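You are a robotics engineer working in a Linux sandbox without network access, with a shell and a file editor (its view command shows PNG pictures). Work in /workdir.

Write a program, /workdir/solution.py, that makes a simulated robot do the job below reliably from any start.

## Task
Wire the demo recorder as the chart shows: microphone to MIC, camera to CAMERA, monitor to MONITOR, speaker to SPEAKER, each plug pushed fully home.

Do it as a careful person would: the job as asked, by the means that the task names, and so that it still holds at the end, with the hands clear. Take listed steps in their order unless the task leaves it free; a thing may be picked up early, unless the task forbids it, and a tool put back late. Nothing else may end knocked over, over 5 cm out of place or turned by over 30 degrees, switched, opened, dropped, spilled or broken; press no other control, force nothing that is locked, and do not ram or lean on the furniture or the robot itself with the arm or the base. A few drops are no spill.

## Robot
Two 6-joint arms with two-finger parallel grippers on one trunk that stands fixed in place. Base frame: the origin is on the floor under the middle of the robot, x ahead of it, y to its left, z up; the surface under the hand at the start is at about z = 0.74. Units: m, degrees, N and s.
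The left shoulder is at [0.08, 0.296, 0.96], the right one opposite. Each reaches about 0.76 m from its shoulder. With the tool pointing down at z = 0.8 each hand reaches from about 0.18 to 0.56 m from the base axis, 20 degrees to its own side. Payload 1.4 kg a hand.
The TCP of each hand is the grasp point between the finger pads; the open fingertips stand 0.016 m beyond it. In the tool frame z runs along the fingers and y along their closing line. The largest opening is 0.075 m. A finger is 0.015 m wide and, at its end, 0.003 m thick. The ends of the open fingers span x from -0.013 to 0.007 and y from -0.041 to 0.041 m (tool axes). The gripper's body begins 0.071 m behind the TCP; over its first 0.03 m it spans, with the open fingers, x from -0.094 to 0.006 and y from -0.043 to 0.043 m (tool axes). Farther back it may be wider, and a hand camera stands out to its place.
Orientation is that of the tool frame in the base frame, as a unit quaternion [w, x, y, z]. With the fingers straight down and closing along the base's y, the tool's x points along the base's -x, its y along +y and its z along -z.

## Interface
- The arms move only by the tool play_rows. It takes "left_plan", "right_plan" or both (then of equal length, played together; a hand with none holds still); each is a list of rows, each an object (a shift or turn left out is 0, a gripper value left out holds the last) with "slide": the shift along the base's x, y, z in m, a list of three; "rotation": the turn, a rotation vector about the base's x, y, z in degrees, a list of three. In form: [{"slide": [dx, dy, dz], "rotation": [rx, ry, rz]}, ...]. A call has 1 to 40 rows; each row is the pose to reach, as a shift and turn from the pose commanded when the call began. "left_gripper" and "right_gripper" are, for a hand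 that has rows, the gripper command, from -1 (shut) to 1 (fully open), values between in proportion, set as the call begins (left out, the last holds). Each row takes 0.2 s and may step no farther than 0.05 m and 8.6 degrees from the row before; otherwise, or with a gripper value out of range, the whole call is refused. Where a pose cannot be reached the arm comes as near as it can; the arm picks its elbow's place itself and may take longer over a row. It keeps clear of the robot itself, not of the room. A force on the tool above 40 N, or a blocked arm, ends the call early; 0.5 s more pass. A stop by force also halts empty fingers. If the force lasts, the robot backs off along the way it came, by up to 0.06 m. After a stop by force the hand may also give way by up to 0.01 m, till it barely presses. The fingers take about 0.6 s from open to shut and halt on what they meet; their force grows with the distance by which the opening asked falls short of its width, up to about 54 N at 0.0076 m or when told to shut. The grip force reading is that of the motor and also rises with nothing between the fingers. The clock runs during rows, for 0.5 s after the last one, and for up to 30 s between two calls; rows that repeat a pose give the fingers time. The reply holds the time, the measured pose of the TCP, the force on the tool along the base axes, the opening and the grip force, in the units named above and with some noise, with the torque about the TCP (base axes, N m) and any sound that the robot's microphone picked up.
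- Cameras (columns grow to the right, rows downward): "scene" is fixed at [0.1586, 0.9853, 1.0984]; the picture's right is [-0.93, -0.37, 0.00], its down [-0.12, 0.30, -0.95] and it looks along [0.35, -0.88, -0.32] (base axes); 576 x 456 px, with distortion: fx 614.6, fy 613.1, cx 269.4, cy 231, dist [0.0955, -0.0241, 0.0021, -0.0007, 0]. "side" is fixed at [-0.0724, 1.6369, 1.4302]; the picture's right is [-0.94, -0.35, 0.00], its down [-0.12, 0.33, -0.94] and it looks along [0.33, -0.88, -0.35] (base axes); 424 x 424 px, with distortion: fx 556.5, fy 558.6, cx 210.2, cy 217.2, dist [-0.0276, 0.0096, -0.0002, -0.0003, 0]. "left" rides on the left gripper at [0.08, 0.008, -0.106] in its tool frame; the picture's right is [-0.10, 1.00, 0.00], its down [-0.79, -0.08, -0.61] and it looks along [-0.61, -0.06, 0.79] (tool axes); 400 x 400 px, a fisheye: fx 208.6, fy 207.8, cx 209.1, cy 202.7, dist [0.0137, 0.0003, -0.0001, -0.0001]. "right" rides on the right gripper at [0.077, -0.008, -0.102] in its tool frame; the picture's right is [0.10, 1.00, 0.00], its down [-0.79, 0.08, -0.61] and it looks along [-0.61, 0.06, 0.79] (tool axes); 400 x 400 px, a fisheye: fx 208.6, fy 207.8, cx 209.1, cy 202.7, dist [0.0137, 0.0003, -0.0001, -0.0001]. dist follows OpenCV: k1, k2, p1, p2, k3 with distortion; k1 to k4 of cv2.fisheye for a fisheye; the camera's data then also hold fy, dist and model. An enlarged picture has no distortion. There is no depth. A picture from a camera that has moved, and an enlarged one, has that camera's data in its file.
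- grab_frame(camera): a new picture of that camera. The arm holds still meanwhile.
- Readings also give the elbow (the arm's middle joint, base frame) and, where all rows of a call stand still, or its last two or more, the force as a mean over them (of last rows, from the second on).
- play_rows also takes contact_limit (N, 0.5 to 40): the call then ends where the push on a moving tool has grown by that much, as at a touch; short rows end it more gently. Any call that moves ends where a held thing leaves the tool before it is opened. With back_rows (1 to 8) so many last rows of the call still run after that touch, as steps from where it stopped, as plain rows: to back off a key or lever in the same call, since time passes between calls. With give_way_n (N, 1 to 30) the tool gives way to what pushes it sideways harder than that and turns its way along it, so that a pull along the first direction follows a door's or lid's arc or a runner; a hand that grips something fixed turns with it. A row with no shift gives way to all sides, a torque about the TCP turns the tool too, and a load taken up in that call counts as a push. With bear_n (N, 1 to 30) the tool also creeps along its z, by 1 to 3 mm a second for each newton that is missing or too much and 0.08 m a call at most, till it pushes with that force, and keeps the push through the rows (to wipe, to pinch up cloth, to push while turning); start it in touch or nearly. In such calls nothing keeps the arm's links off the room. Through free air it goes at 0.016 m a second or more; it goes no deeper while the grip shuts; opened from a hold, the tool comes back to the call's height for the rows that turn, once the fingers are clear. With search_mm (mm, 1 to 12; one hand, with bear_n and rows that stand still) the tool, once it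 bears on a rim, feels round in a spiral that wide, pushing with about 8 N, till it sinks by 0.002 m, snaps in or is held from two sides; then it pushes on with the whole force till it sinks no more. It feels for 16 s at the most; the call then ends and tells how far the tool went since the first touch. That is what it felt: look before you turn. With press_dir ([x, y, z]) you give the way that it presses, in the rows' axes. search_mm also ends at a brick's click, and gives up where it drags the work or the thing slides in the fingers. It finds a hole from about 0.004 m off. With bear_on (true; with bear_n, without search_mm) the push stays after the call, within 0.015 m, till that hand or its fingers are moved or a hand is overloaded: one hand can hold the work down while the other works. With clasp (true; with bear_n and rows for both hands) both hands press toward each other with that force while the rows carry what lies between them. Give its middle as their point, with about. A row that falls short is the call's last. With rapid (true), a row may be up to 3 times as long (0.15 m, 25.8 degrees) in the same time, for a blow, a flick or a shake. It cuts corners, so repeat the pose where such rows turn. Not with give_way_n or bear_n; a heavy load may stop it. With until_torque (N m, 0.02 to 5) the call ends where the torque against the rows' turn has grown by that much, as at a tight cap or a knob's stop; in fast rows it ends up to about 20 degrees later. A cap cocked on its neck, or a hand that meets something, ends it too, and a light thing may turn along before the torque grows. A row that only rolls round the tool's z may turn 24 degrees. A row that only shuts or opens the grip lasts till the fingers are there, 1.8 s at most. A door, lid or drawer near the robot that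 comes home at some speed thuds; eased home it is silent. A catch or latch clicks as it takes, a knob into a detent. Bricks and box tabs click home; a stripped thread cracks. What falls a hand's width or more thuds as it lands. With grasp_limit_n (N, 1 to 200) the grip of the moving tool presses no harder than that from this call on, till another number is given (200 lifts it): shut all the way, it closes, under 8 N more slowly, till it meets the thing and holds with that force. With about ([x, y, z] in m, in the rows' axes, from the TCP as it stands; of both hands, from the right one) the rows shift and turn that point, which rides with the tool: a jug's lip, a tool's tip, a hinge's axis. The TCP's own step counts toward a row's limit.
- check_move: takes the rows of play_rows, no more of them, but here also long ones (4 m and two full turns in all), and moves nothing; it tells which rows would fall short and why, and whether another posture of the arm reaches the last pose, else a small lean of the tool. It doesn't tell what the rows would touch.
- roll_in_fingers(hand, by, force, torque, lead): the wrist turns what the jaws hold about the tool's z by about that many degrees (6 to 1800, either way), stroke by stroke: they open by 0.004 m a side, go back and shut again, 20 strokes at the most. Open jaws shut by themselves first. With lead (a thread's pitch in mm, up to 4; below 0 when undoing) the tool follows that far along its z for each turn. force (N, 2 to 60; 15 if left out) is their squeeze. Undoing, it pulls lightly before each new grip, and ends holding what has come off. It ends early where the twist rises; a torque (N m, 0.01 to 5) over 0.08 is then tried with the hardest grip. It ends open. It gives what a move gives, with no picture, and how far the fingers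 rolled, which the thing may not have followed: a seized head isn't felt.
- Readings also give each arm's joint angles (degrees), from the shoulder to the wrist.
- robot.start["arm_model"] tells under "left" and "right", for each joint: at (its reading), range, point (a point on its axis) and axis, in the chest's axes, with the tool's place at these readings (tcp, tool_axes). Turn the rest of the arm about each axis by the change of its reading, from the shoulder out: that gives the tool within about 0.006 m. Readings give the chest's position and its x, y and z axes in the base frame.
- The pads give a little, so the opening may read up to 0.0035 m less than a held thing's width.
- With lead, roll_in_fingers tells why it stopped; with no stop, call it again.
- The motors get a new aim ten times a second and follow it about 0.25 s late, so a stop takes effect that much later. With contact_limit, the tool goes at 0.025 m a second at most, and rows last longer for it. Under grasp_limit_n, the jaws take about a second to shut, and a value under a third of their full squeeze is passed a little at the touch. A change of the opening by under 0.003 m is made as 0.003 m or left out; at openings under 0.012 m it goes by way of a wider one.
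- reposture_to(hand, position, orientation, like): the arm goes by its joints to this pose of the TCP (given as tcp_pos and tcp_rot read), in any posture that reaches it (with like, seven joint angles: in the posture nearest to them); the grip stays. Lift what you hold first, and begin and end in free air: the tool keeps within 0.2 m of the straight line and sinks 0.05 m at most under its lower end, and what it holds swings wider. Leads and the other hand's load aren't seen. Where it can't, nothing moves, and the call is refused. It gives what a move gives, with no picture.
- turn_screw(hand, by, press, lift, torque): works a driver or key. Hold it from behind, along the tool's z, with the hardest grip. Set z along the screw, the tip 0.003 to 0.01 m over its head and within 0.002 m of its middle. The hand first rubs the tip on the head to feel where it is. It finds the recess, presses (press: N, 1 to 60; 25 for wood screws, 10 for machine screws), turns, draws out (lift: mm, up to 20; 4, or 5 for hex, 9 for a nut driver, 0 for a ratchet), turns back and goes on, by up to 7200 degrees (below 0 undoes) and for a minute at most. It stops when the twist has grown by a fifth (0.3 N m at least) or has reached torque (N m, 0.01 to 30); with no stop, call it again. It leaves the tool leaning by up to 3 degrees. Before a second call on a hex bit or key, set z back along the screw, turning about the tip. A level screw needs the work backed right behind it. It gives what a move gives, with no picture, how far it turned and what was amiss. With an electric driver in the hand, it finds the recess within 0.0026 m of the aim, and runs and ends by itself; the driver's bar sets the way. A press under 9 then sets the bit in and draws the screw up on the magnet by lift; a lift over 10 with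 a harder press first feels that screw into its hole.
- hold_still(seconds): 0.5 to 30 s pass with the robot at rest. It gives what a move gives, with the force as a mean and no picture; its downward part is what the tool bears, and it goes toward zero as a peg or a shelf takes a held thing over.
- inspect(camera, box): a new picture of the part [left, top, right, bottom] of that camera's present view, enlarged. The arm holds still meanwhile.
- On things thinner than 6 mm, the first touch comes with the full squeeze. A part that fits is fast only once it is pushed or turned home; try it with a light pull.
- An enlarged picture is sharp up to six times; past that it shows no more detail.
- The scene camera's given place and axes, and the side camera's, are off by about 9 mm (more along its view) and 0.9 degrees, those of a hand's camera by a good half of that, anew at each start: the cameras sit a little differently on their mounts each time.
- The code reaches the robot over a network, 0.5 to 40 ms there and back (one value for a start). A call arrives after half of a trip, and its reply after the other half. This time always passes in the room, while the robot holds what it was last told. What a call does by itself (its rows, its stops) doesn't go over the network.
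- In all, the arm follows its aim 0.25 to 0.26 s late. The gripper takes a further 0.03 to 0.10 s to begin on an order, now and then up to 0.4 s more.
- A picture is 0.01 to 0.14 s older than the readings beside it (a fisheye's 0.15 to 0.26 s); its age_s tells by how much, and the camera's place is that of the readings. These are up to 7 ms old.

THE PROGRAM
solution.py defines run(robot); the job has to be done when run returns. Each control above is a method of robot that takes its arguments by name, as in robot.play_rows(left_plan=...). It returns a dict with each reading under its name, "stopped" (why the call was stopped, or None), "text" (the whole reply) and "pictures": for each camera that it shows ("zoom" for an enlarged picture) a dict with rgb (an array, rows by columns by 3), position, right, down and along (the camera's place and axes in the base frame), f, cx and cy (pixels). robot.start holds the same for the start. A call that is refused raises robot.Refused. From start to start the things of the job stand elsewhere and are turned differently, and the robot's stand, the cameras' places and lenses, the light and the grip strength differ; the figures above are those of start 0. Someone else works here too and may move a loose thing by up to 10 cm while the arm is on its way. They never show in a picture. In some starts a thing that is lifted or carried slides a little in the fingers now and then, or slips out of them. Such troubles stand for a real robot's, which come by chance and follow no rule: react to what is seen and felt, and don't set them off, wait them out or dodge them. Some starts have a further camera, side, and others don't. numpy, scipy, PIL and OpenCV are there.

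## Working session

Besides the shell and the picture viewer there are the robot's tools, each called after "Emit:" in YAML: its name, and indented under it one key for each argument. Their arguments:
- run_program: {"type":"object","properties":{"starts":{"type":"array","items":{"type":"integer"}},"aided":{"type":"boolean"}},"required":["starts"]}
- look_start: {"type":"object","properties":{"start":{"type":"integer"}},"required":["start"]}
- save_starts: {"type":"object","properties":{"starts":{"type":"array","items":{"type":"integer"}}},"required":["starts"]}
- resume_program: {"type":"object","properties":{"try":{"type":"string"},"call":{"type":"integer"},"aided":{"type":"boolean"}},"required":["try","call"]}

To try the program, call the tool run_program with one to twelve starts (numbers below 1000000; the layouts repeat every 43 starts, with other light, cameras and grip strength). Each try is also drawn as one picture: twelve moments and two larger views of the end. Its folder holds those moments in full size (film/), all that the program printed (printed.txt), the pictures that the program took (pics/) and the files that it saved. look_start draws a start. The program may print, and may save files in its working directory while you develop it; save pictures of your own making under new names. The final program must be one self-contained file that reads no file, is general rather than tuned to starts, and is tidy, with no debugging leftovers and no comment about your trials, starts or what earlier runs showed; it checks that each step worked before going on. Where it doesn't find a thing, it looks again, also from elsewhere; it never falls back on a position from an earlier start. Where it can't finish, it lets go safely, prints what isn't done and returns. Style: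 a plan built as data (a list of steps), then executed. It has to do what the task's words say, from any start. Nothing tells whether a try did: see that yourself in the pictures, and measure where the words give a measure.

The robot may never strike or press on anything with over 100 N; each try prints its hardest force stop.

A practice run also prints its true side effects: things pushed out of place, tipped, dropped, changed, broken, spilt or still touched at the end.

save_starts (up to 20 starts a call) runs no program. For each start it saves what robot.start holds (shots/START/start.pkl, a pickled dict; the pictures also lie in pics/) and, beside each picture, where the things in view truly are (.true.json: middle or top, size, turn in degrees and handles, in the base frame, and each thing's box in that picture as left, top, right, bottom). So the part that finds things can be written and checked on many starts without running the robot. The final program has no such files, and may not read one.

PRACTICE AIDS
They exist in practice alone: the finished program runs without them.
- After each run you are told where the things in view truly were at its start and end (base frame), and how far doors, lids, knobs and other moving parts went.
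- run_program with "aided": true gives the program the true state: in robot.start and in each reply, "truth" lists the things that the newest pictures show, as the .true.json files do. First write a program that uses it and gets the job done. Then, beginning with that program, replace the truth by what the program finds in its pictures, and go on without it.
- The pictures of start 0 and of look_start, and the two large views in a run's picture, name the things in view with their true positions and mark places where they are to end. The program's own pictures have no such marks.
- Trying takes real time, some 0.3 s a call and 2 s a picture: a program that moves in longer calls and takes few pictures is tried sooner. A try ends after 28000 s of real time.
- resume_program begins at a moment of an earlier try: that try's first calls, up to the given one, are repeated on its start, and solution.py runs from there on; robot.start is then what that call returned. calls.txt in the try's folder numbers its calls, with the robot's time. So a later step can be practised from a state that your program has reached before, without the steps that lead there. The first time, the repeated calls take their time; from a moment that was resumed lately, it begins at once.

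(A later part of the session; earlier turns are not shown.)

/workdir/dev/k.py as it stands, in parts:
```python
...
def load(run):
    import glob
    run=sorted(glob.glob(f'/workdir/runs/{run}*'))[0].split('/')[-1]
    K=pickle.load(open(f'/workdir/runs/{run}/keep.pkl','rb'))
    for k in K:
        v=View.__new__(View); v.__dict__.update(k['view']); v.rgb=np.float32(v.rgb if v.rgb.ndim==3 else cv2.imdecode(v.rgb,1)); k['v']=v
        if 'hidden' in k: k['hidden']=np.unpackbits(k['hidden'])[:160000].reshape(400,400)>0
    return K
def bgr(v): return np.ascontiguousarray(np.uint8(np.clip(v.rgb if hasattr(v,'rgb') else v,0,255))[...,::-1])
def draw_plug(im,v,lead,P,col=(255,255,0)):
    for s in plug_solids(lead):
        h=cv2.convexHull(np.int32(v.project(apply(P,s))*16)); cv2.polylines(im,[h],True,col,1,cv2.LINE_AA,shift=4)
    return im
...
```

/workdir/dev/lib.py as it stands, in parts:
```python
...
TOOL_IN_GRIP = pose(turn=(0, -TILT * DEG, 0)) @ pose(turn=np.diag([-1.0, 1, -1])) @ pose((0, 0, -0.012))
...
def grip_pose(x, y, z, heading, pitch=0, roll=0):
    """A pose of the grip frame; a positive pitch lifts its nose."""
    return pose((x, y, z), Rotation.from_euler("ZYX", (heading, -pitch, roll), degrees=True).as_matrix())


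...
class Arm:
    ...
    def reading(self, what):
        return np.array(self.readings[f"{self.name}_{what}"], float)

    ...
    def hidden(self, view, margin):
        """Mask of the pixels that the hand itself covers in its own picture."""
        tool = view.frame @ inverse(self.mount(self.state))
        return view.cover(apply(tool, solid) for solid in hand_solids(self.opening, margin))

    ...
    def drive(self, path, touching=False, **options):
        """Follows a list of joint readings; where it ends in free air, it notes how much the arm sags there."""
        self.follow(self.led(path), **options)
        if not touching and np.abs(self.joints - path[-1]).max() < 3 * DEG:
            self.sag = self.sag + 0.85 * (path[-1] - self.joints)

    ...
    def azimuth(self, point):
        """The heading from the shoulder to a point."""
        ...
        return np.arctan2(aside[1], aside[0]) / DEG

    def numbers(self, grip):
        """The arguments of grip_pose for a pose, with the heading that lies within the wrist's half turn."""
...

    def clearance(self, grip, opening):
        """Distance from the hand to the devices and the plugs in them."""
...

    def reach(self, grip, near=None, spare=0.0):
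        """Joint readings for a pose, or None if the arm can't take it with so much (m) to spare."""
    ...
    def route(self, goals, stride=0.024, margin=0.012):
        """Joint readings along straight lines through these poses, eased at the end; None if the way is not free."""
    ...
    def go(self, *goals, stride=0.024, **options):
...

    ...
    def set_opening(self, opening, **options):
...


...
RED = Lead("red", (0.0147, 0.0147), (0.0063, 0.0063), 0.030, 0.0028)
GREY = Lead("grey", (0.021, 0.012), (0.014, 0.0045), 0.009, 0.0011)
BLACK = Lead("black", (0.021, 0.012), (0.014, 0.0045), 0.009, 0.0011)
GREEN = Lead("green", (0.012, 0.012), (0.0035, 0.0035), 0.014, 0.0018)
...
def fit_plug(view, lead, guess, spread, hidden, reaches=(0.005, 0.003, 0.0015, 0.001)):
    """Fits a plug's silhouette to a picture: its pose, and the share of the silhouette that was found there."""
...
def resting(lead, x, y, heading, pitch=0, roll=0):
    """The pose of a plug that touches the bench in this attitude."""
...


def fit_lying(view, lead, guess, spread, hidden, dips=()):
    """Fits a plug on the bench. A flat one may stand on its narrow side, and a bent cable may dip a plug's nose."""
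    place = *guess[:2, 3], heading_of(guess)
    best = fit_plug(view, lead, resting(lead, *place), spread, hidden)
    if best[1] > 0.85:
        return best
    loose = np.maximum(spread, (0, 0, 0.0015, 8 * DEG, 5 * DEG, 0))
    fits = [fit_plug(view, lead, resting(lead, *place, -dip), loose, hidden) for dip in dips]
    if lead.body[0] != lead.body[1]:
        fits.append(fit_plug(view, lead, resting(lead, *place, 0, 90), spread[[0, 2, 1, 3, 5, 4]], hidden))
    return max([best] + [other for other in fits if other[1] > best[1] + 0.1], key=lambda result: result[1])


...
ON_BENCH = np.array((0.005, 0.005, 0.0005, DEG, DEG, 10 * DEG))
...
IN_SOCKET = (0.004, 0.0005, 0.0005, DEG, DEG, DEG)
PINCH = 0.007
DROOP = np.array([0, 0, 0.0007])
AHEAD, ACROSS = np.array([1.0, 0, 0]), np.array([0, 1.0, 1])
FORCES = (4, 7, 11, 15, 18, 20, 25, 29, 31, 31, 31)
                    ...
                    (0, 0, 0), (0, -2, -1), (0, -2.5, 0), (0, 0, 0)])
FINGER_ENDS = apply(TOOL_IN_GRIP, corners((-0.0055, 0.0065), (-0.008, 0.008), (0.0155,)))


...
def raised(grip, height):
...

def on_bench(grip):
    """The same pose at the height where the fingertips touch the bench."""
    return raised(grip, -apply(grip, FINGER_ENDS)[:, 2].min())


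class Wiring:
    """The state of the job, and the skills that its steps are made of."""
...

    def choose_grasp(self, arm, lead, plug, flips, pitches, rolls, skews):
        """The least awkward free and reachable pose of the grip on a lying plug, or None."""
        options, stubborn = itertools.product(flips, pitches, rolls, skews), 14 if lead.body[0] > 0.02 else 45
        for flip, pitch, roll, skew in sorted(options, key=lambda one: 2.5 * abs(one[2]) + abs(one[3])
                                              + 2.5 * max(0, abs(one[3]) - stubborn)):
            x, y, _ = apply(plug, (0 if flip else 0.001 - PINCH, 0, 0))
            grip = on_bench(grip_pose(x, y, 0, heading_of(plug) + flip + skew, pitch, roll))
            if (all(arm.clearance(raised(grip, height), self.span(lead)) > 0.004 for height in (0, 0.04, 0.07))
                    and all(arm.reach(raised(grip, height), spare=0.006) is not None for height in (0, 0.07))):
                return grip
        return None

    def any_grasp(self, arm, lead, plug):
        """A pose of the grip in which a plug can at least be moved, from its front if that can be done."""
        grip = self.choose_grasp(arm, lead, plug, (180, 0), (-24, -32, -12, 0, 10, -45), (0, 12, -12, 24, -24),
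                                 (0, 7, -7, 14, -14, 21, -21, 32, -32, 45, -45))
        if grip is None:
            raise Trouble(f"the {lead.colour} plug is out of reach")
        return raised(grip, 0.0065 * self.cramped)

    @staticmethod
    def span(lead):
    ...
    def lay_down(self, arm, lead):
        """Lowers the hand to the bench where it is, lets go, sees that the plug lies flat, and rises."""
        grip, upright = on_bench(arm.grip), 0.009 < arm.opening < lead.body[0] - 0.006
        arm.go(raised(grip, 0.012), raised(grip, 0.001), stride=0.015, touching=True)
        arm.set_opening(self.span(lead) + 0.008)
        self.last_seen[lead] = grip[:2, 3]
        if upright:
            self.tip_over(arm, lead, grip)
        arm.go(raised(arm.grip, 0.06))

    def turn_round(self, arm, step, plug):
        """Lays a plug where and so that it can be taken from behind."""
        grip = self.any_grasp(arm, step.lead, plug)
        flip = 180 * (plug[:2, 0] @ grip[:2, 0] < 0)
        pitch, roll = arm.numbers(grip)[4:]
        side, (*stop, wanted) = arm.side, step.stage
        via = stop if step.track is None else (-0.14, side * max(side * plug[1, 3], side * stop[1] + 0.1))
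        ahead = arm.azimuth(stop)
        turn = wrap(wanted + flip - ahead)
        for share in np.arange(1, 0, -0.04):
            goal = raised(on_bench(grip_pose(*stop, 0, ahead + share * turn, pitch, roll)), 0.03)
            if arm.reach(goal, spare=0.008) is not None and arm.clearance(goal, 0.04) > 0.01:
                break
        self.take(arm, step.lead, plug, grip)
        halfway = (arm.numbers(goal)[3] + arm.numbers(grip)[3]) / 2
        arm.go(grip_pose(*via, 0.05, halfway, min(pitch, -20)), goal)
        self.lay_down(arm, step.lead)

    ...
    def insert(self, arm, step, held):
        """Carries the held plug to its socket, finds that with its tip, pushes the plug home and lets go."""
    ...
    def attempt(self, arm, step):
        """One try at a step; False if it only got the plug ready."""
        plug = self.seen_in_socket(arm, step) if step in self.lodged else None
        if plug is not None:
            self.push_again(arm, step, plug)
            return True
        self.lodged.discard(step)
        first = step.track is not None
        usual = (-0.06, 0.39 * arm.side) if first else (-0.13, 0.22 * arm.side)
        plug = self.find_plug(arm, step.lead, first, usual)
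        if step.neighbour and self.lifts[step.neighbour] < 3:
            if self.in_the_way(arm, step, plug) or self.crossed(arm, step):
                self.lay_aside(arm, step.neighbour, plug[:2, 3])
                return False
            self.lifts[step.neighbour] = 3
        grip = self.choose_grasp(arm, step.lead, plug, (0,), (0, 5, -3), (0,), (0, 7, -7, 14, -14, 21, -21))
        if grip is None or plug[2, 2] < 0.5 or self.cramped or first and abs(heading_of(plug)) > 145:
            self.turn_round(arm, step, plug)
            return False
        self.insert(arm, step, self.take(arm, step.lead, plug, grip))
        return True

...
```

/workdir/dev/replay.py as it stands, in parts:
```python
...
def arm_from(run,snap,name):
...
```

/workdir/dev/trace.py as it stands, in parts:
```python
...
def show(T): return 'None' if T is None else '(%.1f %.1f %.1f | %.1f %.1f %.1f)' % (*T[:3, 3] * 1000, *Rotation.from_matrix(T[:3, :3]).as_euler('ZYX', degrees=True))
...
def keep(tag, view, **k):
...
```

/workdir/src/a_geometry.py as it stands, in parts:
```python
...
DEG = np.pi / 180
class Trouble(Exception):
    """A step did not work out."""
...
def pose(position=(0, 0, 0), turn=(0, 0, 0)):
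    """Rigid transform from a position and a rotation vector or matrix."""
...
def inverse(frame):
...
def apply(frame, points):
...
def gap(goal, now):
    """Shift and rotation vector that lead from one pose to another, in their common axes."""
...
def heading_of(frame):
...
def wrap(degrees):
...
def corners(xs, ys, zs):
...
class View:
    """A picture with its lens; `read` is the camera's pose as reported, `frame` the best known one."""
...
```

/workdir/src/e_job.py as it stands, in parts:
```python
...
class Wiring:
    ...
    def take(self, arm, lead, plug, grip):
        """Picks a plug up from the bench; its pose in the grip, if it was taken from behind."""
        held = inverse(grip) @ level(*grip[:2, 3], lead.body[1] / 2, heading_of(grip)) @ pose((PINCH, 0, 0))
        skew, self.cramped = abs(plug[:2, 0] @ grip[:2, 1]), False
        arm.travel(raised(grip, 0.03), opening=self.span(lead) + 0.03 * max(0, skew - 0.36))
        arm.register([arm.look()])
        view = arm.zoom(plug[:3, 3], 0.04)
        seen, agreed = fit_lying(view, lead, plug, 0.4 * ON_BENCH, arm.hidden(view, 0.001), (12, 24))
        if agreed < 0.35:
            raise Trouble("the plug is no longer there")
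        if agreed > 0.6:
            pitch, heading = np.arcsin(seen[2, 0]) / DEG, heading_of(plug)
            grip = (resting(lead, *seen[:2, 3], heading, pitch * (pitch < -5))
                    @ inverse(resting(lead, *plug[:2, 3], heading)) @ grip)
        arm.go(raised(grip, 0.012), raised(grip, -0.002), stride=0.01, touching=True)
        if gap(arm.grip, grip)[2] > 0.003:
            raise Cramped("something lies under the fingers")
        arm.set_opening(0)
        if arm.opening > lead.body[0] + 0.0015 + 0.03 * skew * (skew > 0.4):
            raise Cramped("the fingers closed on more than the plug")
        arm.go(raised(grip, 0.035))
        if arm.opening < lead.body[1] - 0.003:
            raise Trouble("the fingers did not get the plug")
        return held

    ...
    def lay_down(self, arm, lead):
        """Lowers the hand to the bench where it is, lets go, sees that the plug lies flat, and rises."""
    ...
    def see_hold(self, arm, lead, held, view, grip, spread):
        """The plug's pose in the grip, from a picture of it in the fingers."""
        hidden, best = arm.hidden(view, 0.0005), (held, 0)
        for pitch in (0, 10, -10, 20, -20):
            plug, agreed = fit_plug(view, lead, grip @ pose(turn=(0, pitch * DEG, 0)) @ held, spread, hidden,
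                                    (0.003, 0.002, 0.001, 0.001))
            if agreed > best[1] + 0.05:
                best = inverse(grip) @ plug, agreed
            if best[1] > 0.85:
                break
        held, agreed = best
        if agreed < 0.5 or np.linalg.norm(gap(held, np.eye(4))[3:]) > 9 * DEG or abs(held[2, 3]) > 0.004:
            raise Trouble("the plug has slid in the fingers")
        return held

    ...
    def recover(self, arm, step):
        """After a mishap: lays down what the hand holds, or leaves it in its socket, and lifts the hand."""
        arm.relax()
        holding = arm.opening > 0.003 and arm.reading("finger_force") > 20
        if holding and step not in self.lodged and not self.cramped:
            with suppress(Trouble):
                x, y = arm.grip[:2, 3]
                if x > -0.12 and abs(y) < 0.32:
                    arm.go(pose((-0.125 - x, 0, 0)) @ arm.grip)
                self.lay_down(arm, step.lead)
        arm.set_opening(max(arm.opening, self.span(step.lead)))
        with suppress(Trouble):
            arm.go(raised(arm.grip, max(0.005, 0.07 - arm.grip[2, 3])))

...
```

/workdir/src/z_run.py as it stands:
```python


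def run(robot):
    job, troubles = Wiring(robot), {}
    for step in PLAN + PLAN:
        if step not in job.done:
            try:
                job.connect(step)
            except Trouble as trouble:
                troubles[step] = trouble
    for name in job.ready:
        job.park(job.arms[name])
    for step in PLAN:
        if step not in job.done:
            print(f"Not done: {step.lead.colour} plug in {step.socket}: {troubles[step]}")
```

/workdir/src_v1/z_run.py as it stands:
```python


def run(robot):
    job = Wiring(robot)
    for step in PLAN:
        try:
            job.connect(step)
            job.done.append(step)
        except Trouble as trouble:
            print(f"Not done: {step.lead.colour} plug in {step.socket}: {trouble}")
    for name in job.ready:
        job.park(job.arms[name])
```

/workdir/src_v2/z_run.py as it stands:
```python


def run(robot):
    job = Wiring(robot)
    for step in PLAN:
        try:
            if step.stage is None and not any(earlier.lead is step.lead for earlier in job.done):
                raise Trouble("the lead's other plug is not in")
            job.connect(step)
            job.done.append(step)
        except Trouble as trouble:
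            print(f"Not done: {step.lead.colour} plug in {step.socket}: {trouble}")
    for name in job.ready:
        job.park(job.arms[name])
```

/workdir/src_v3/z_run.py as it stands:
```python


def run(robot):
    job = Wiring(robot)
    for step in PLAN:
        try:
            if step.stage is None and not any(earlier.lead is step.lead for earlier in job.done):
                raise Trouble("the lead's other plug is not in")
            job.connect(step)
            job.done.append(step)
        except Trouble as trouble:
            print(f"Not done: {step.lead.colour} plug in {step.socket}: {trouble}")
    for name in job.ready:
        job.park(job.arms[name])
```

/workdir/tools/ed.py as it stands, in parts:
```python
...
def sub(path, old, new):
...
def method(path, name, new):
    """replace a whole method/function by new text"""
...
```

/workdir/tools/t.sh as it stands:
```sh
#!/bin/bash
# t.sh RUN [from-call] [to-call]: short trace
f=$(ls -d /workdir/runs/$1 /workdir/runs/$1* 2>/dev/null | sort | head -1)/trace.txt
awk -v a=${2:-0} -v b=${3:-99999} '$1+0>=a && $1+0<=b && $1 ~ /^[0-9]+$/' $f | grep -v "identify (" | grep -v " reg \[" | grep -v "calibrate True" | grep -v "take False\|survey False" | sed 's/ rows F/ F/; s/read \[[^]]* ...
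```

View /workdir/out/m1.png

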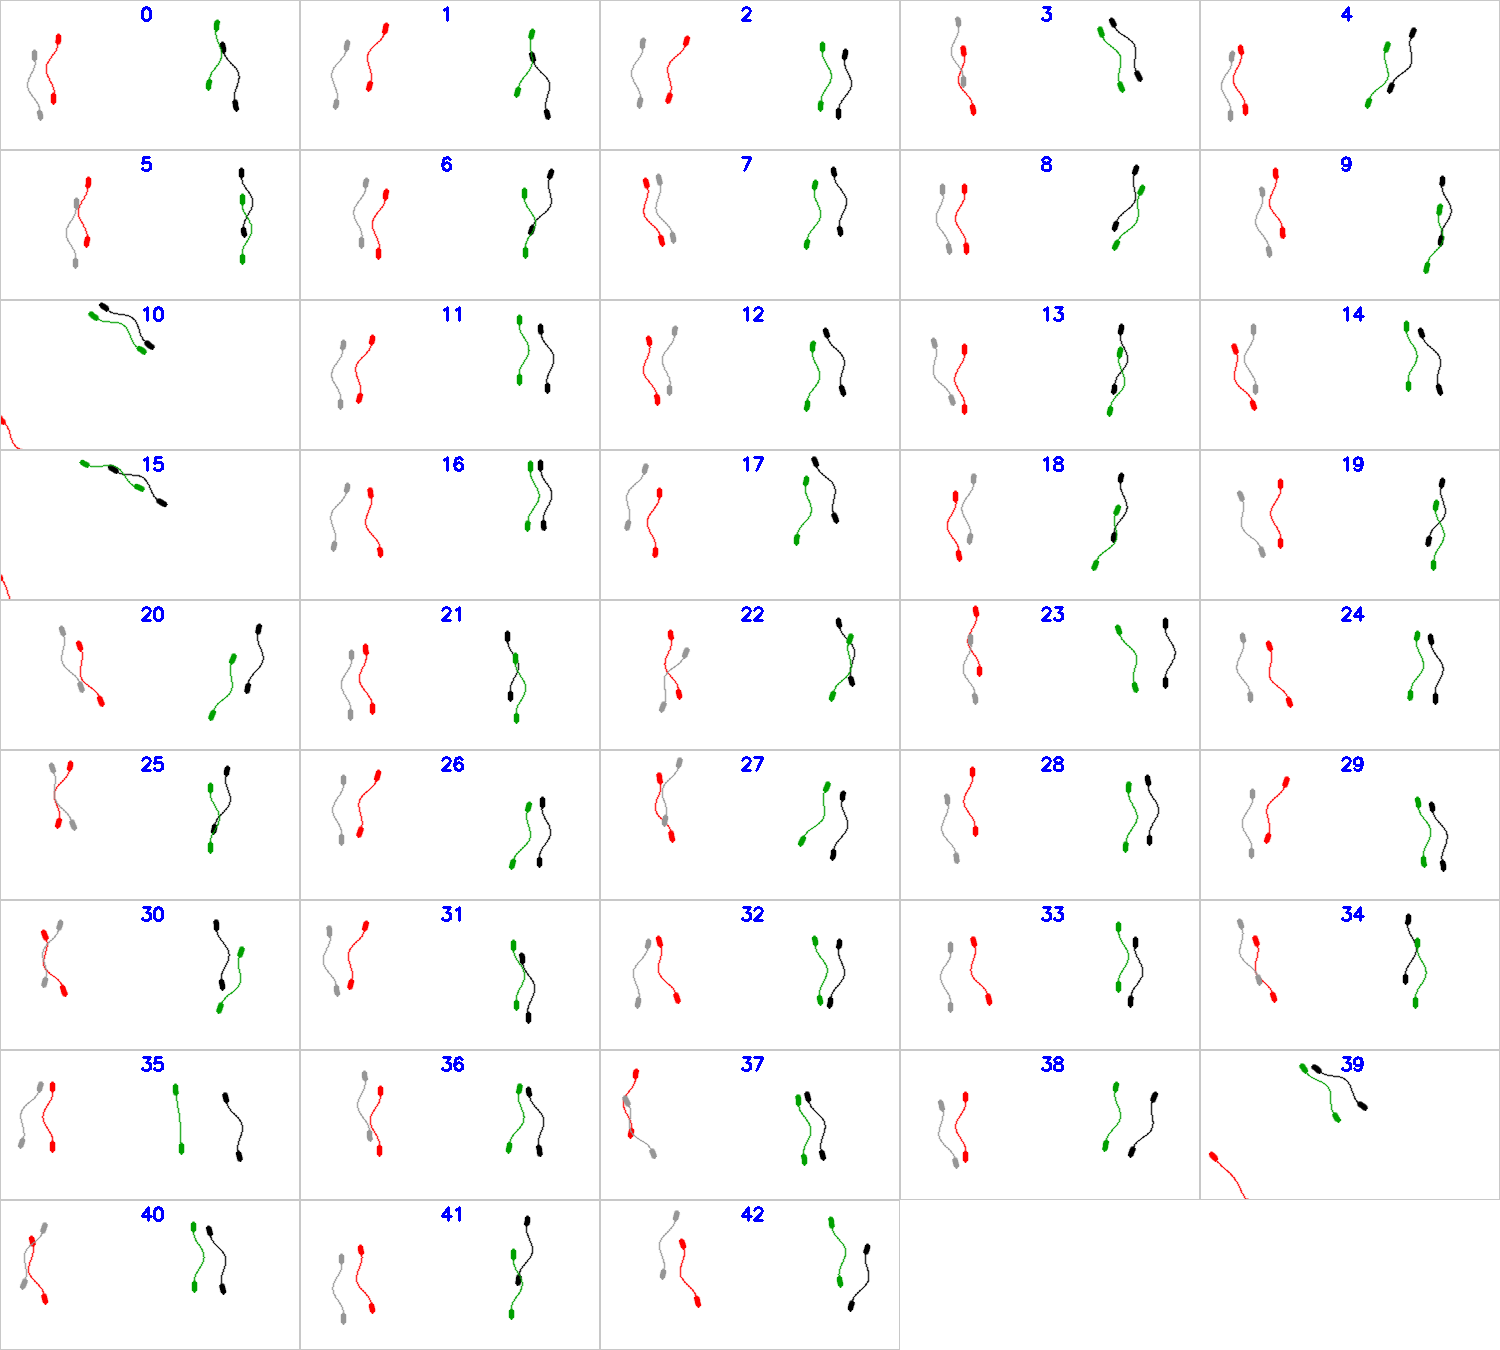

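```bash
cd /workdir && cat dev/k.py; cat dev/replay.py | head -40; tools/t.sh 032_start68 | grep -n "== step\|plug (\|took\|!!\|laid" | sed -n 1,45p
```

```text
import sys, pickle; sys.path[:0]=['/workdir/dev','/workdir/tools']
import numpy as np, cv2
from lib import *
from montage import montage
np.set_printoptions(suppress=True, linewidth=170, precision=2)
def load(run):
    import glob
    run=sorted(glob.glob(f'/workdir/runs/{run}*'))[0].split('/')[-1]
    K=pickle.load(open(f'/workdir/runs/{run}/keep.pkl','rb'))
    for k in K:
        v=View.__new__(View); v.__dict__.update(k['view']); v.rgb=np.float32(v.rgb if v.rgb.ndim==3 else cv2.imdecode(v.rgb,1)); k['v']=v
        if 'hidden' in k: k['hidden']=np.unpackbits(k['hidden'])[:160000].reshape(400,400)>0
    return K
def bgr(v): return np.ascontiguousarray(np.uint8(np.clip(v.rgb if hasattr(v,'rgb') else v,0,255))[...,::-1])
def draw_plug(im,v,lead,P,col=(255,255,0)):
    for s in plug_solids(lead):
        h=cv2.convexHull(np.int32(v.project(apply(P,s))*16)); cv2.polylines(im,[h],True,col,1,cv2.LINE_AA,shift=4)
    return im
def hid(k,margin=0.002):
    v=k['v']; tool=v.frame@inverse(k['mount'])
    return v.cover(apply(tool,s) for s in hand_solids(k['opening'],margin))
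def show(T): return '(%.1f %.1f %.1f | %.1f %.1f %.1f)' % (*T[:3, 3] * 1000, *Rotation.from_matrix(T[:3, :3]).as_euler('ZYX', degrees=True))
# offline: rebuild an Arm from a snapshot and the pictures of a run
from k import *
import glob, json
from PIL import Image
def rundir(run): return glob.glob(f'/workdir/runs/{run}*')[0]
def picture(path):
    d=json.load(open(path[:-4]+'.json')); d=d.get('camera',d) if isinstance(d.get('camera'),dict) else d
    d=dict(d); d['rgb']=np.array(Image.open(path).convert('RGB')); return d
def arm_from(run,snap,name):
    d=pickle.load(open(rundir(run)+f'/snap_{snap}.pkl','rb')); v=d['arms'][name]
    c=Chain.__new__(Chain); c.__dict__.update(v['chain']); v['chain']=c
    a=Arm.__new__(Arm); a.__dict__.update(v); return a
def shots(run):
    log=pickle.load(open(rundir(run)+'/log.pkl','rb'))
    calls=[i for i,l in enumerate(log) if l and l[0] in('grab_frame','inspect')]
    pics=[p for p in sorted(glob.glob(rundir(run)+'/pics/*.png')) if not p.split('/')[-1].startswith('000')]
    return log,dict(zip(calls,pics[-len(calls):]))
1: 0 == step MIC
7: 22 plug (0.6 379.9 7.4 | 169.6 0.4 -0.0)
14: 32 plug (-8.2 314.5 5.8 | -160.6 -1.5 -0.2)
16: 36 !! connect/attempt/lay_aside/take something lies under the fingers
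19: 43 plug (7.0 378.7 7.5 | 169.2 1.2 -0.0)
25: 51 plug (-7.8 314.7 5.7 | -160.6 -1.5 -0.1)
27: 57 !! connect/attempt/lay_aside/take the fingers did not get the plug
30: 64 plug (10.0 378.2 7.7 | 168.7 1.7 -0.0)
36: 72 plug (-3.1 303.3 5.8 | -154.3 -1.6 -0.6)
37: 72 !! connect/attempt/lay_aside the grey plug is out of reach
40: 79 plug (10.7 378.0 7.5 | 168.9 1.5 0.0)
44: 85 took at (10.7 378.0 4.4 | -11.1 24.0 -0.0) w 13.8
45: 89 laid (-131.8 218.3 63.7 | 109.8 24.0 -0.8)
47: 92 plug (-129.7 215.0 7.5 | -98.0 1.9 -0.1)
49: 98 took at (-128.9 221.0 6.4 | -98.0 0.0 0.0) w 13.8
73: 139 == step microphone
75: 142 plug (-94.1 260.0 7.2 | 77.9 2.0 -0.1)
77: 148 took at (-95.3 254.1 6.4 | 77.9 0.0 0.0) w 13.8
104: 195 == step CAMERA
106: 198 plug (-43.0 271.9 5.7 | -148.7 0.0 -0.6)
107: 198 !! connect/attempt/turn_round the grey plug is out of reach
110: 205 plug (-43.1 272.0 5.7 | -148.9 0.1 -0.5)
111: 205 !! connect/attempt/turn_round the grey plug is out of reach
114: 212 plug (-42.8 272.1 5.7 | -149.0 0.0 -0.4)
115: 212 !! connect/attempt/turn_round the grey plug is out of reach
118: 219 plug (-43.1 272.0 5.6 | -149.0 -0.2 -0.3)
119: 219 !! connect/attempt/turn_round the grey plug is out of reach
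122: 226 plug (-43.0 272.1 5.6 | -149.0 -0.1 -0.3)
123: 226 !! connect/attempt/turn_round the grey plug is out of reach
126: 233 plug (-42.7 272.0 5.6 | -149.0 -0.1 -0.3)
127: 233 !! connect/attempt/turn_round the grey plug is out of reach
130: 240 plug (-42.8 271.8 5.6 | -149.0 -0.2 -0.3)
131: 240 !! connect/attempt/turn_round the grey plug is out of reach
134: 247 plug (-43.1 272.2 5.6 | -149.0 -0.2 -0.4)
135: 247 !! connect/attempt/turn_round the grey plug is out of reach
138: 254 plug (-42.8 272.1 5.6 | -149.0 0.0 -0.4)
139: 254 !! connect/attempt/turn_round the grey plug is out of reach
141: 258 == step camera
142: 258 !! connect the lead's other plug is not in
143: 258 == step MONITOR
149: 282 plug (-24.1 -324.9 5.7 | 167.7 0.4 -1.7)
152: 286 plug (-109.3 -308.3 5.5 | -179.7 0.1 0.0)
154: 292 took at (-109.3 -308.3 4.4 | 0.3 24.0 0.0) w 11.5
155: 297 laid aside (-142.3 -497.0 65.6 | 0.5 23.9 0.2)
158: 302 plug (-24.2 -324.5 5.8 | 168.0 1.0 -2.4)
```

```bash
cd /workdir && cp -r src src_v4 && cat > /tmp/e.py <<'EOF'
import sys; sys.path.insert(0,'/workdir/tools')
from ed import *
method(J,'choose_grasp','''
    def choose_grasp(self, arm, lead, plug, ways, pitches, rolls, skews):
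        """The least awkward free and reachable pose of the grip on a lying plug, or None.

        A way to take it is the grip's heading on the plug and its place along that.
        """
        options, stubborn = itertools.product(ways, pitches, rolls, skews), 14 if lead.body[0] > 0.02 else 45
        for (flip, along), pitch, roll, skew in sorted(options, key=lambda one: (
                1500 * max(0, one[0][1]) + 2.5 * abs(one[2]) + abs(one[3]) + 2.5 * max(0, abs(one[3]) - stubborn))):
            x, y, _ = apply(plug, (along, 0, 0))
            grip = on_bench(grip_pose(x, y, 0, heading_of(plug) + flip + skew, pitch, roll), self.span(lead))
            if (all(arm.clearance(raised(grip, height), self.span(lead)) > 0.004 for height in (0, 0.04, 0.07))
                    and all(arm.reach(raised(grip, height), spare=0.006) is not None for height in (0, 0.07))):
                return grip
        return None
''')
method(J,'any_grasp','''
    def any_grasp(self, arm, lead, plug):
        """A pose of the grip in which a plug can at least be moved, from its front if that can be done."""
        grip = self.choose_grasp(arm, lead, plug, ((180, 0), BEHIND, (180, 0.01)), (-24, -32, -12, 0, 12, 22, -45),
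                                 (0, 12, -12), (0, 7, -7, 14, -14, 21, -21, 32, -32, 45, -45))
        if grip is None:
            raise Trouble(f"the {lead.colour} plug is out of reach")
        return raised(grip, 0.0065 * self.cramped)
''')
sub(J,'''FINGER_ENDS = apply(TOOL_IN_GRIP, corners((-0.0055, 0.0065), (-0.008, 0.008), (0.0155,)))
''','')
sub(J,'PINCH = 0.007\n','PINCH = 0.007\nBEHIND = (0, 0.001 - PINCH)\n')
method(J,'on_bench','''
def on_bench(grip, opening):
    """The same pose at the height where the fingertips touch the bench."""
    ends = corners((-0.0055, 0.0065), (-opening / 2, opening / 2), (0.0155,))
    return raised(grip, -apply(grip @ TOOL_IN_GRIP, ends)[:, 2].min())
''')
sub(J,"grip, upright = on_bench(arm.grip), 0.009","grip, upright = on_bench(arm.grip, self.span(lead)), 0.009")
sub(J,"on_bench(grip_pose(*stop, 0, ahead + share * turn, pitch, roll)), 0.03)","on_bench(grip_pose(*stop, 0, ahead + share * turn, pitch, roll), 0.03), 0.03)")
sub(J,"plug, (0,), (0, 5, -3), (0,),","plug, (BEHIND,), (0, 5, -3), (0,),")
EOF
python3 /tmp/e.py && tools/build.sh src/z_run.py dev/trace.py && cat > dev/t_dead.py <<'EOF'
from replay import *
import time
arm=arm_from('032_start68','MIC','left'); job=Wiring.__new__(Wiring); job.cramped=False
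print(show(arm.row))
for h in (-160,180,160):
  print('heading',h)
  for x in (0.05,0.03,0.01,-0.01,-0.03,-0.06):
    line='%4.0f '%(x*1000)
    for y in (0.31,0.32,0.335,0.35,0.37):
        plug=resting(GREY,x,y,h)
        try:
            g=job.any_grasp(arm,GREY,plug); n=arm.numbers(g); line+='| s%3.0f p%3.0f r%3.0f a%3.0f '%(wrap(n[3]-h+180),n[4],n[5],(inverse(plug)@g)[0,3]*1000)
        except Trouble: line+='|        --           '
    print(line)
EOF
cd dev && time python3 t_dead.py
```

```text
(0.0 0.0 0.0 | 0.0 0.0 0.0)
heading -160
  50 |        --           |        --           |        --           |        --           |        --           
  30 |        --           |        --           |        --           |        --           |        --           
  10 |        --           |        --           |        --           |        --           |        --           
 -10 |        --           |        --           |        --           |        --           |        --           
 -30 |        --           |        --           |        --           |        --           |        --           
 -60 |        --           |        --           |        --           |        --           |        --           
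heading 180
  50 |        --           |        --           |        --           |        --           |        --           
  30 |        --           |        --           |        --           |        --           |        --           
  10 |        --           |        --           |        --           |        --           |        --           
 -10 |        --           |        --           |        --           |        --           |        --           
 -30 |        --           |        --           |        --           |        --           |        --           
 -60 |        --           |        --           |        --           |        --           |        --           
heading 160
  50 |        --           |        --           |        --           |        --           |        --           
  30 |        --           |        --           |        --           |        --           |        --           
  10 |        --           |        --           |        --           |        --           |        --           
 -10 |        --           |        --           |        --           |        --           |        --           
 -30 |        --           |        --           |        --           |        --           |        --           
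 -60 |        --           |        --           |        --           |        --           |        --           
real	9m38.177s
user	9m36.356s
sys	0m0.096s
```

```bash
cd /workdir/dev && grep -n "BEHIND" ../src/e_job.py | head -5 && sed -i "s/'032_start68','MIC'/'032_start68','cal_left'/" t_dead.py && time timeout 500 python3 t_dead.py
```

```text
23:BEHIND = (0, 0.001 - PINCH)
212:        grip = self.choose_grasp(arm, lead, plug, ((180, 0), BEHIND, (180, 0.01)), (-24, -32, -12, 0, 12, 22, -45),
513:        grip = self.choose_grasp(arm, step.lead, plug, (BEHIND,), (0, 5, -3), (0,), (0, 7, -7, 14, -14, 21, -21))
(515.0 60.0 740.0 | -3.0 0.0 0.0)
heading -160
  50 |        --           | s 32 p-32 r-12 a  0 | s  0 p-24 r-12 a  0 | s  0 p-24 r -0 a  0 | s  0 p-24 r -0 a  0 
  30 |        --           | s 21 p-45 r-12 a  0 | s  0 p-24 r-12 a  0 | s  0 p-24 r -0 a  0 | s  0 p-24 r -0 a  0 
  10 |        --           | s 14 p-45 r-12 a  0 | s  0 p-24 r-12 a  0 | s  0 p-24 r -0 a  0 | s  0 p-24 r -0 a  0 
 -10 | s  0 p 22 r -0 a 10 | s-14 p 22 r  0 a  0 | s  0 p 12 r  0 a  0 | s  0 p-24 r -0 a  0 | s  0 p-24 r -0 a  0 
 -30 | s  0 p 12 r  0 a  0 | s  0 p 12 r  0 a  0 | s  0 p-24 r -0 a  0 | s  0 p-24 r -0 a  0 | s  0 p-24 r -0 a  0 
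 -60 | s  0 p-12 r  0 a  0 | s  0 p-24 r -0 a  0 | s  0 p-24 r -0 a  0 | s  0 p-24 r -0 a  0 | s  0 p-24 r -0 a  0 
heading 180
  50 |        --           | s-14 p 12 r-12 a  0 | s-14 p 12 r  0 a  0 | s  0 p-24 r  0 a  0 | s  0 p-24 r  0 a  0 
  30 |        --           | s-14 p 12 r-12 a  0 | s -7 p 22 r  0 a  0 | s -0 p-24 r  0 a  0 | s  0 p-24 r  0 a  0 
  10 | s-32 p 22 r  0 a 10 | s-14 p 22 r  0 a 10 | s -7 p 22 r  0 a  0 | s  0 p-24 r  0 a  0 | s  0 p-24 r  0 a  0 
 -10 | s -7 p 12 r  0 a  0 | s -0 p 22 r  0 a  0 | s -0 p 12 r  0 a  0 | s -0 p-24 r  0 a  0 | s -0 p-24 r  0 a  0 
 -30 | s  0 p -0 r  0 a  0 | s -0 p -0 r  0 a  0 | s  0 p -0 r  0 a  0 | s -0 p-24 r  0 a  0 | s -0 p-24 r  0 a  0 
 -60 | s -0 p-12 r -0 a  0 | s -0 p-12 r -0 a  0 | s  0 p-12 r -0 a  0 | s -0 p-24 r  0 a  0 | s  0 p-24 r  0 a  0 
heading 160
  50 | s-45 p 22 r  0 a 10 | s  0 p 12 r-12 a  0 | s  0 p 12 r  0 a  0 | s  0 p-12 r -0 a  0 | s  0 p-24 r  0 a  0 
  30 | s-45 p 22 r  0 a 10 | s  0 p 12 r-12 a  0 | s  0 p 12 r  0 a  0 | s  0 p-12 r -0 a  0 | s  0 p-24 r  0 a  0 
  10 | s-14 p 22 r  0 a 10 | s-14 p 22 r  0 a  0 | s  0 p 12 r  0 a  0 | s  0 p-12 r -0 a  0 | s  0 p-24 r  0 a  0 
 -10 | s  0 p 12 r  0 a  0 | s  0 p 12 r  0 a  0 | s  0 p -0 r  0 a  0 | s  0 p-12 r -0 a  0 | s  0 p-24 r  0 a  0 
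 -30 | s  0 p -0 r  0 a  0 | s  0 p -0 r  0 a  0 | s  0 p-12 r -0 a  0 | s  0 p-12 r -0 a  0 | s  0 p-24 r  0 a  0 
 -60 | s  0 p-12 r -0 a  0 | s  0 p-12 r -0 a  0 | s  0 p-12 r -0 a  0 | s  0 p-24 r  0 a  0 | s  0 p-24 r  0 a  0 
real	0m5.833s
user	0m5.456s
sys	0m0.235s
```

```bash
cd /workdir && cat > /tmp/e.py <<'EOF'
import sys; sys.path.insert(0,'/workdir/tools')
from ed import *
method(J,'turn_round','''
    def lay_at(self, arm, lead, ways):
        """Carries the held plug along the first of these ways (lists of poses) that is free, and lays it down."""
        for *vias, end in ways:
            end = on_bench(end, self.span(lead))
            if (all(arm.reach(raised(end, height), spare=0.007) is not None for height in (0, 0.03))
                    and arm.clearance(end, self.span(lead) + 0.008) > 0.008):
                path = arm.route(vias + [raised(end, 0.03)])
                if path is not None:
                    arm.drive(path)
                    return self.lay_down(arm, lead)
        raise Trouble("there is no room to lay the plug down")

    def turn_round(self, arm, step, plug):
        """Lays a plug where and so that it can be taken from behind."""
        grip = self.any_grasp(arm, step.lead, plug)
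        flip = 180 * (plug[:2, 0] @ grip[:2, 0] < 0)
        heading, pitch, roll = arm.numbers(grip)[3:]
        side, (*stop, wanted) = arm.side, step.stage
        via = stop if step.track is None else (-0.14, side * max(side * plug[1, 3], side * stop[1] + 0.1))
        ahead = arm.azimuth(stop)
        self.take(arm, step.lead, plug, grip)
        self.lay_at(arm, step.lead, ([grip_pose(*via, 0.05, (heading + end) / 2, min(pitch, -20)),
                                      grip_pose(*stop, 0, end, pitch, roll)]
                                     for end in np.linspace(ahead + wrap(wanted + flip - ahead), ahead, 26)))
''')
sub(J,'''                x, y = arm.grip[:2, 3]
                if x > -0.12 and abs(y) < 0.32:
                    arm.go(pose((-0.125 - x, 0, 0)) @ arm.grip)
                self.lay_down(arm, step.lead)
        arm.set_opening(max(arm.opening, self.span(step.lead)))
''','''                x, y, _, heading = arm.numbers(arm.grip)[:4]
                self.lay_at(arm, step.lead, ([grip_pose(np.clip(x, -0.14, limit), y, 0, heading, pitch)]
                                             for pitch in (0, -12, -24, -32)
                                             for limit in (-0.1 if abs(y) < 0.33 else x, -0.085, -0.07)))
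        if arm.reading("finger_force") > 20 and arm.opening > 0.003:
            self.last_seen[step.lead] = arm.grip[:2, 3]
        arm.set_opening(max(arm.opening, self.span(step.lead)))
''')
sub(J,'''        if agreed < 0.5 or np.linalg.norm(gap(held, np.eye(4))[3:]) > 9 * DEG or abs(held[2, 3]) > 0.004:
''','''        roll, rise, turn = gap(np.eye(4), held)[3:] / DEG
        if agreed < 0.5 or np.hypot(roll, turn) > 9 or not -(15 if agreed > 0.8 else 9) < rise < 9 or abs(held[2, 3]) > 0.005:
''')
sub(D,'''    if best[1] > 0.85:
        return best
    loose''','''    if best[1] > (0.93 if dips else 0.85):
        return best
    loose''')
sub(D,"if other[1] > best[1] + 0.1]","if other[1] > 0.25 + 0.77 * best[1]]")
sub(J,"arm.hidden(view, 0.001), (12, 24))","arm.hidden(view, 0.001), (8, 16, 24))")
EOF
python3 /tmp/e.py && tools/build.sh src/z_run.py dev/trace.py && python3 - <<'EOF'
import sys; sys.path.insert(0,'/workdir/dev')
from k import *
h=grip_pose(0,0,0,0,10); print(gap(np.eye(4),h)[3:]/DEG)
EOF
grep -n "finger_force" -B3 -A12 src/e_job.py | sed -n 1,30p; grep -h "fit#[0-9]* fit_lying\|fit#[0-9]* take" runs/032_start*/trace.txt | awk '{for(i=1;i<=NF;i++) if($i=="q") print int($(i+1)*20)/20}' | sort -n | uniq -c
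```

```text
[ 0. 10.  0.]
492-    def recover(self, arm, step):
493-        """After a mishap: lays down what the hand holds, or leaves it in its socket, and lifts the hand."""
494-        arm.relax()
495:        holding = arm.opening > 0.003 and arm.reading("finger_force") > 20
496-        if holding and step not in self.lodged and not self.cramped:
497-            with suppress(Trouble):
498-                x, y, _, heading = arm.numbers(arm.grip)[:4]
499-                self.lay_at(arm, step.lead, ([grip_pose(np.clip(x, -0.14, limit), y, 0, heading, pitch)]
500-                                             for pitch in (0, -12, -24, -32)
501-                                             for limit in (-0.1 if abs(y) < 0.33 else x, -0.085, -0.07)))
502:        if arm.reading("finger_force") > 20 and arm.opening > 0.003:
503-            self.last_seen[step.lead] = arm.grip[:2, 3]
504-        arm.set_opening(max(arm.opening, self.span(step.lead)))
505-        with suppress(Trouble):
506-            arm.go(raised(arm.grip, max(0.005, 0.07 - arm.grip[2, 3])))
507-
508-    def attempt(self, arm, step):
509-        """One try at a step; False if it only got the plug ready."""
510-        plug = self.seen_in_socket(arm, step) if step in self.lodged else None
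511-        if plug is not None:
512-            self.push_again(arm, step, plug)
513-            return True
514-        self.lodged.discard(step)
      1 0.05
      1 0.3
      1 0.35
      6 0.4
      7 0.45
      1 0.5
      2 0.55
      6 0.6
      2 0.65
     13 0.7
     11 0.75
      7 0.8
     12 0.85
     71 0.9
     84 0.95
      9 1
```

```bash
cd /workdir/dev && cat > t_dip.py <<'EOF'
from k import *
import glob,re
L=dict(red=RED,grey=GREY,black=BLACK,green=GREEN)
for d in sorted(glob.glob('/workdir/runs/032_start*')):
    run=d.split('/')[-1]; K=pickle.load(open(d+'/keep.pkl','rb')); lines=open(d+'/trace.txt').read().split('\n'); seen=set()
    for i,k in enumerate(K):
        if k['tag']!='take' or k['call'] in seen: continue
        seen.add(k['call'])
        v=View.__new__(View); v.__dict__.update(k['view']); v.rgb=np.float32(cv2.imdecode(v.rgb,1)); h=np.unpackbits(k['hidden'])[:160000].reshape(400,400)>0
        lead=L[k['lead']]
        f=fit_plug(v,lead,k['guess'],0.4*ON_BENCH,h)
        P,q=fit_lying(v,lead,k['guess'],0.4*ON_BENCH,h,(8,16,24)); p=np.arcsin(P[2,0])/DEG
        if p<-3.5 or q<0.8:
            n=[j for j,l in enumerate(lines) if 'fit#%d '%i in l][0]; nxt=[l for l in lines[n:n+14] if ' hold ' in l or 'took' in l or '!!' in l][:2]
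            print(run,k['lead'],'flat %.2f new %.2f pitch %.0f'%(f[1],q,p),' ; '.join(re.sub(r'\(.*\|','',l[5:]) for l in nxt)[:100])
EOF
time python3 t_dip.py
```

```text
032_start24 grey flat 0.90 new 0.99 pitch -18  took at  -68.0 0.0 0.0) w 20.2 ;  hold  -0.2 -1.9 0.4)
032_start26 grey flat 0.92 new 0.97 pitch -18  took at  -71.7 0.0 0.0) w 20.0 ;  hold  0.2 -2.5 0.4)
032_start26 black flat 0.75 new 0.75 pitch 0  took at  -76.3 0.0 0.0) w 20.2 ;  hold  -0.2 -1.8 -0.1)
032_start46 grey flat 0.65 new 0.86 pitch -10  took at  -79.7 0.0 0.0) w 20.1 ;  hold  0.6 -0.4 0.2)
032_start46 black flat 0.68 new 0.68 pitch 1  took at  -72.9 3.0 0.0) w 20.2 ;  hold  0.0 -3.5 -0.1)
032_start63 grey flat 0.80 new 0.89 pitch -16  took at  -82.6 0.0 0.0) w 20.1 ;  hold  -0.4 -2.8 0.3)
032_start65 grey flat 0.65 new 0.94 pitch -8  took at  -93.2 0.0 0.0) w 20.2 ;  hold  0.7 0.8 0.2)
032_start65 black flat 0.76 new 0.76 pitch 1  took at  -81.1 0.0 0.0) w 20.3 ;  hold  0.3 -1.7 0.1)
032_start66 red flat 0.69 new 0.69 pitch 0  took at  3.7 24.0 0.0) w 13.9 ;  took at  -107.8 0.0 0.0) w 13.9
032_start66 grey flat 0.79 new 0.95 pitch -10  took at  -100.9 0.0 0.0) w 20.2 ;  hold  0.4 1.1 0.2)
032_start68 red flat 0.77 new 0.77 pitch 0  took at  -11.1 24.0 -0.0) w 13.8 ;  took at  -98.0 0.0 0.0) w 13.8
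032_start68 black flat 0.79 new 0.79 pitch 1  took at  -82.1 3.0 0.0) w 20.2 ;  hold  -0.8 -4.0 0.2)
032_start73 grey flat 0.90 new 0.98 pitch -5  took at  -76.0 0.0 0.0) w 20.2 ;  hold  -0.1 7.7 0.2)
032_start73 black flat 0.70 new 0.70 pitch 1  took at  -72.8 0.0 0.0) w 20.2 ;  hold  -0.1 -2.1 -0.3)
032_start77 grey flat 0.81 new 0.93 pitch -17  took at  -70.2 0.0 0.0) w 19.8 ;  hold  0.2 -3.5 0.1)
032_start80 grey flat 0.72 new 0.95 pitch -12  took at  -68.6 0.0 0.0) w 20.2 ;  hold  0.4 -1.2 0.4)
032_start83 grey flat 0.88 new 0.98 pitch -11  took at  -0.5 24.0 -0.0) w 20.0 ;  took at  -72.0 3.0 0.0) w 20.0
032_start83 grey flat 0.59 new 0.97 pitch -12  took at  -72.0 3.0 0.0) w 20.0 ;  hold  -0.1 -3.0 0.3)
real	0m20.146s
user	0m20.173s
sys	0m0.147s
```

```bash
cd /workdir/dev && cat > t_dip2.py <<'EOF'
from k import *
ims=[]
for run in ('032_start24','032_start26','032_start73','032_start77'):
    K=load(run+'/'[:0]) if False else pickle.load(open(f'/workdir/runs/{run}/keep.pkl','rb')); seen=set()
    for i,k in enumerate(K):
        if k['tag']!='take' or k['call'] in seen or k['lead']!='grey': continue
        seen.add(k['call'])
        v=View.__new__(View); v.__dict__.update(k['view']); v.rgb=np.float32(cv2.imdecode(v.rgb,1)); h=np.unpackbits(k['hidden'])[:160000].reshape(400,400)>0
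        f=fit_plug(v,GREY,k['guess'],0.4*ON_BENCH,h)
        P,q=fit_lying(v,GREY,k['guess'],0.4*ON_BENCH,h,(8,16,24)); p=np.arcsin(P[2,0])/DEG
        if p<-3.5:
            print(run,show(f[0]),show(P))
            for im in (bgr(v),draw_plug(draw_plug(bgr(v),v,GREY,f[0],(0,0,255)),v,GREY,P)): ims.append(im[::-1,::-1][20:380,70:330])
            break
cv2.imwrite('/workdir/out/m1.png',np.vstack([np.hstack(ims[0::2]),np.hstack(ims[1::2])]))
EOF
python3 t_dip2.py
```

```text
032_start24 (-132.7 318.7 5.9 | -67.7 -1.1 0.3) (-130.4 312.8 8.7 | -68.7 18.5 -0.7)
032_start26 (-135.7 316.3 5.9 | -71.9 -1.5 -0.5) (-133.4 310.0 8.6 | -73.2 17.5 -1.2)
032_start73 (-130.8 314.7 5.8 | -71.4 1.8 0.2) (-130.8 315.1 6.2 | -72.8 5.3 -1.1)
032_start77 (-137.1 315.3 5.9 | -71.2 -1.2 0.2) (-134.8 309.2 8.9 | -71.2 17.4 -0.4)
```

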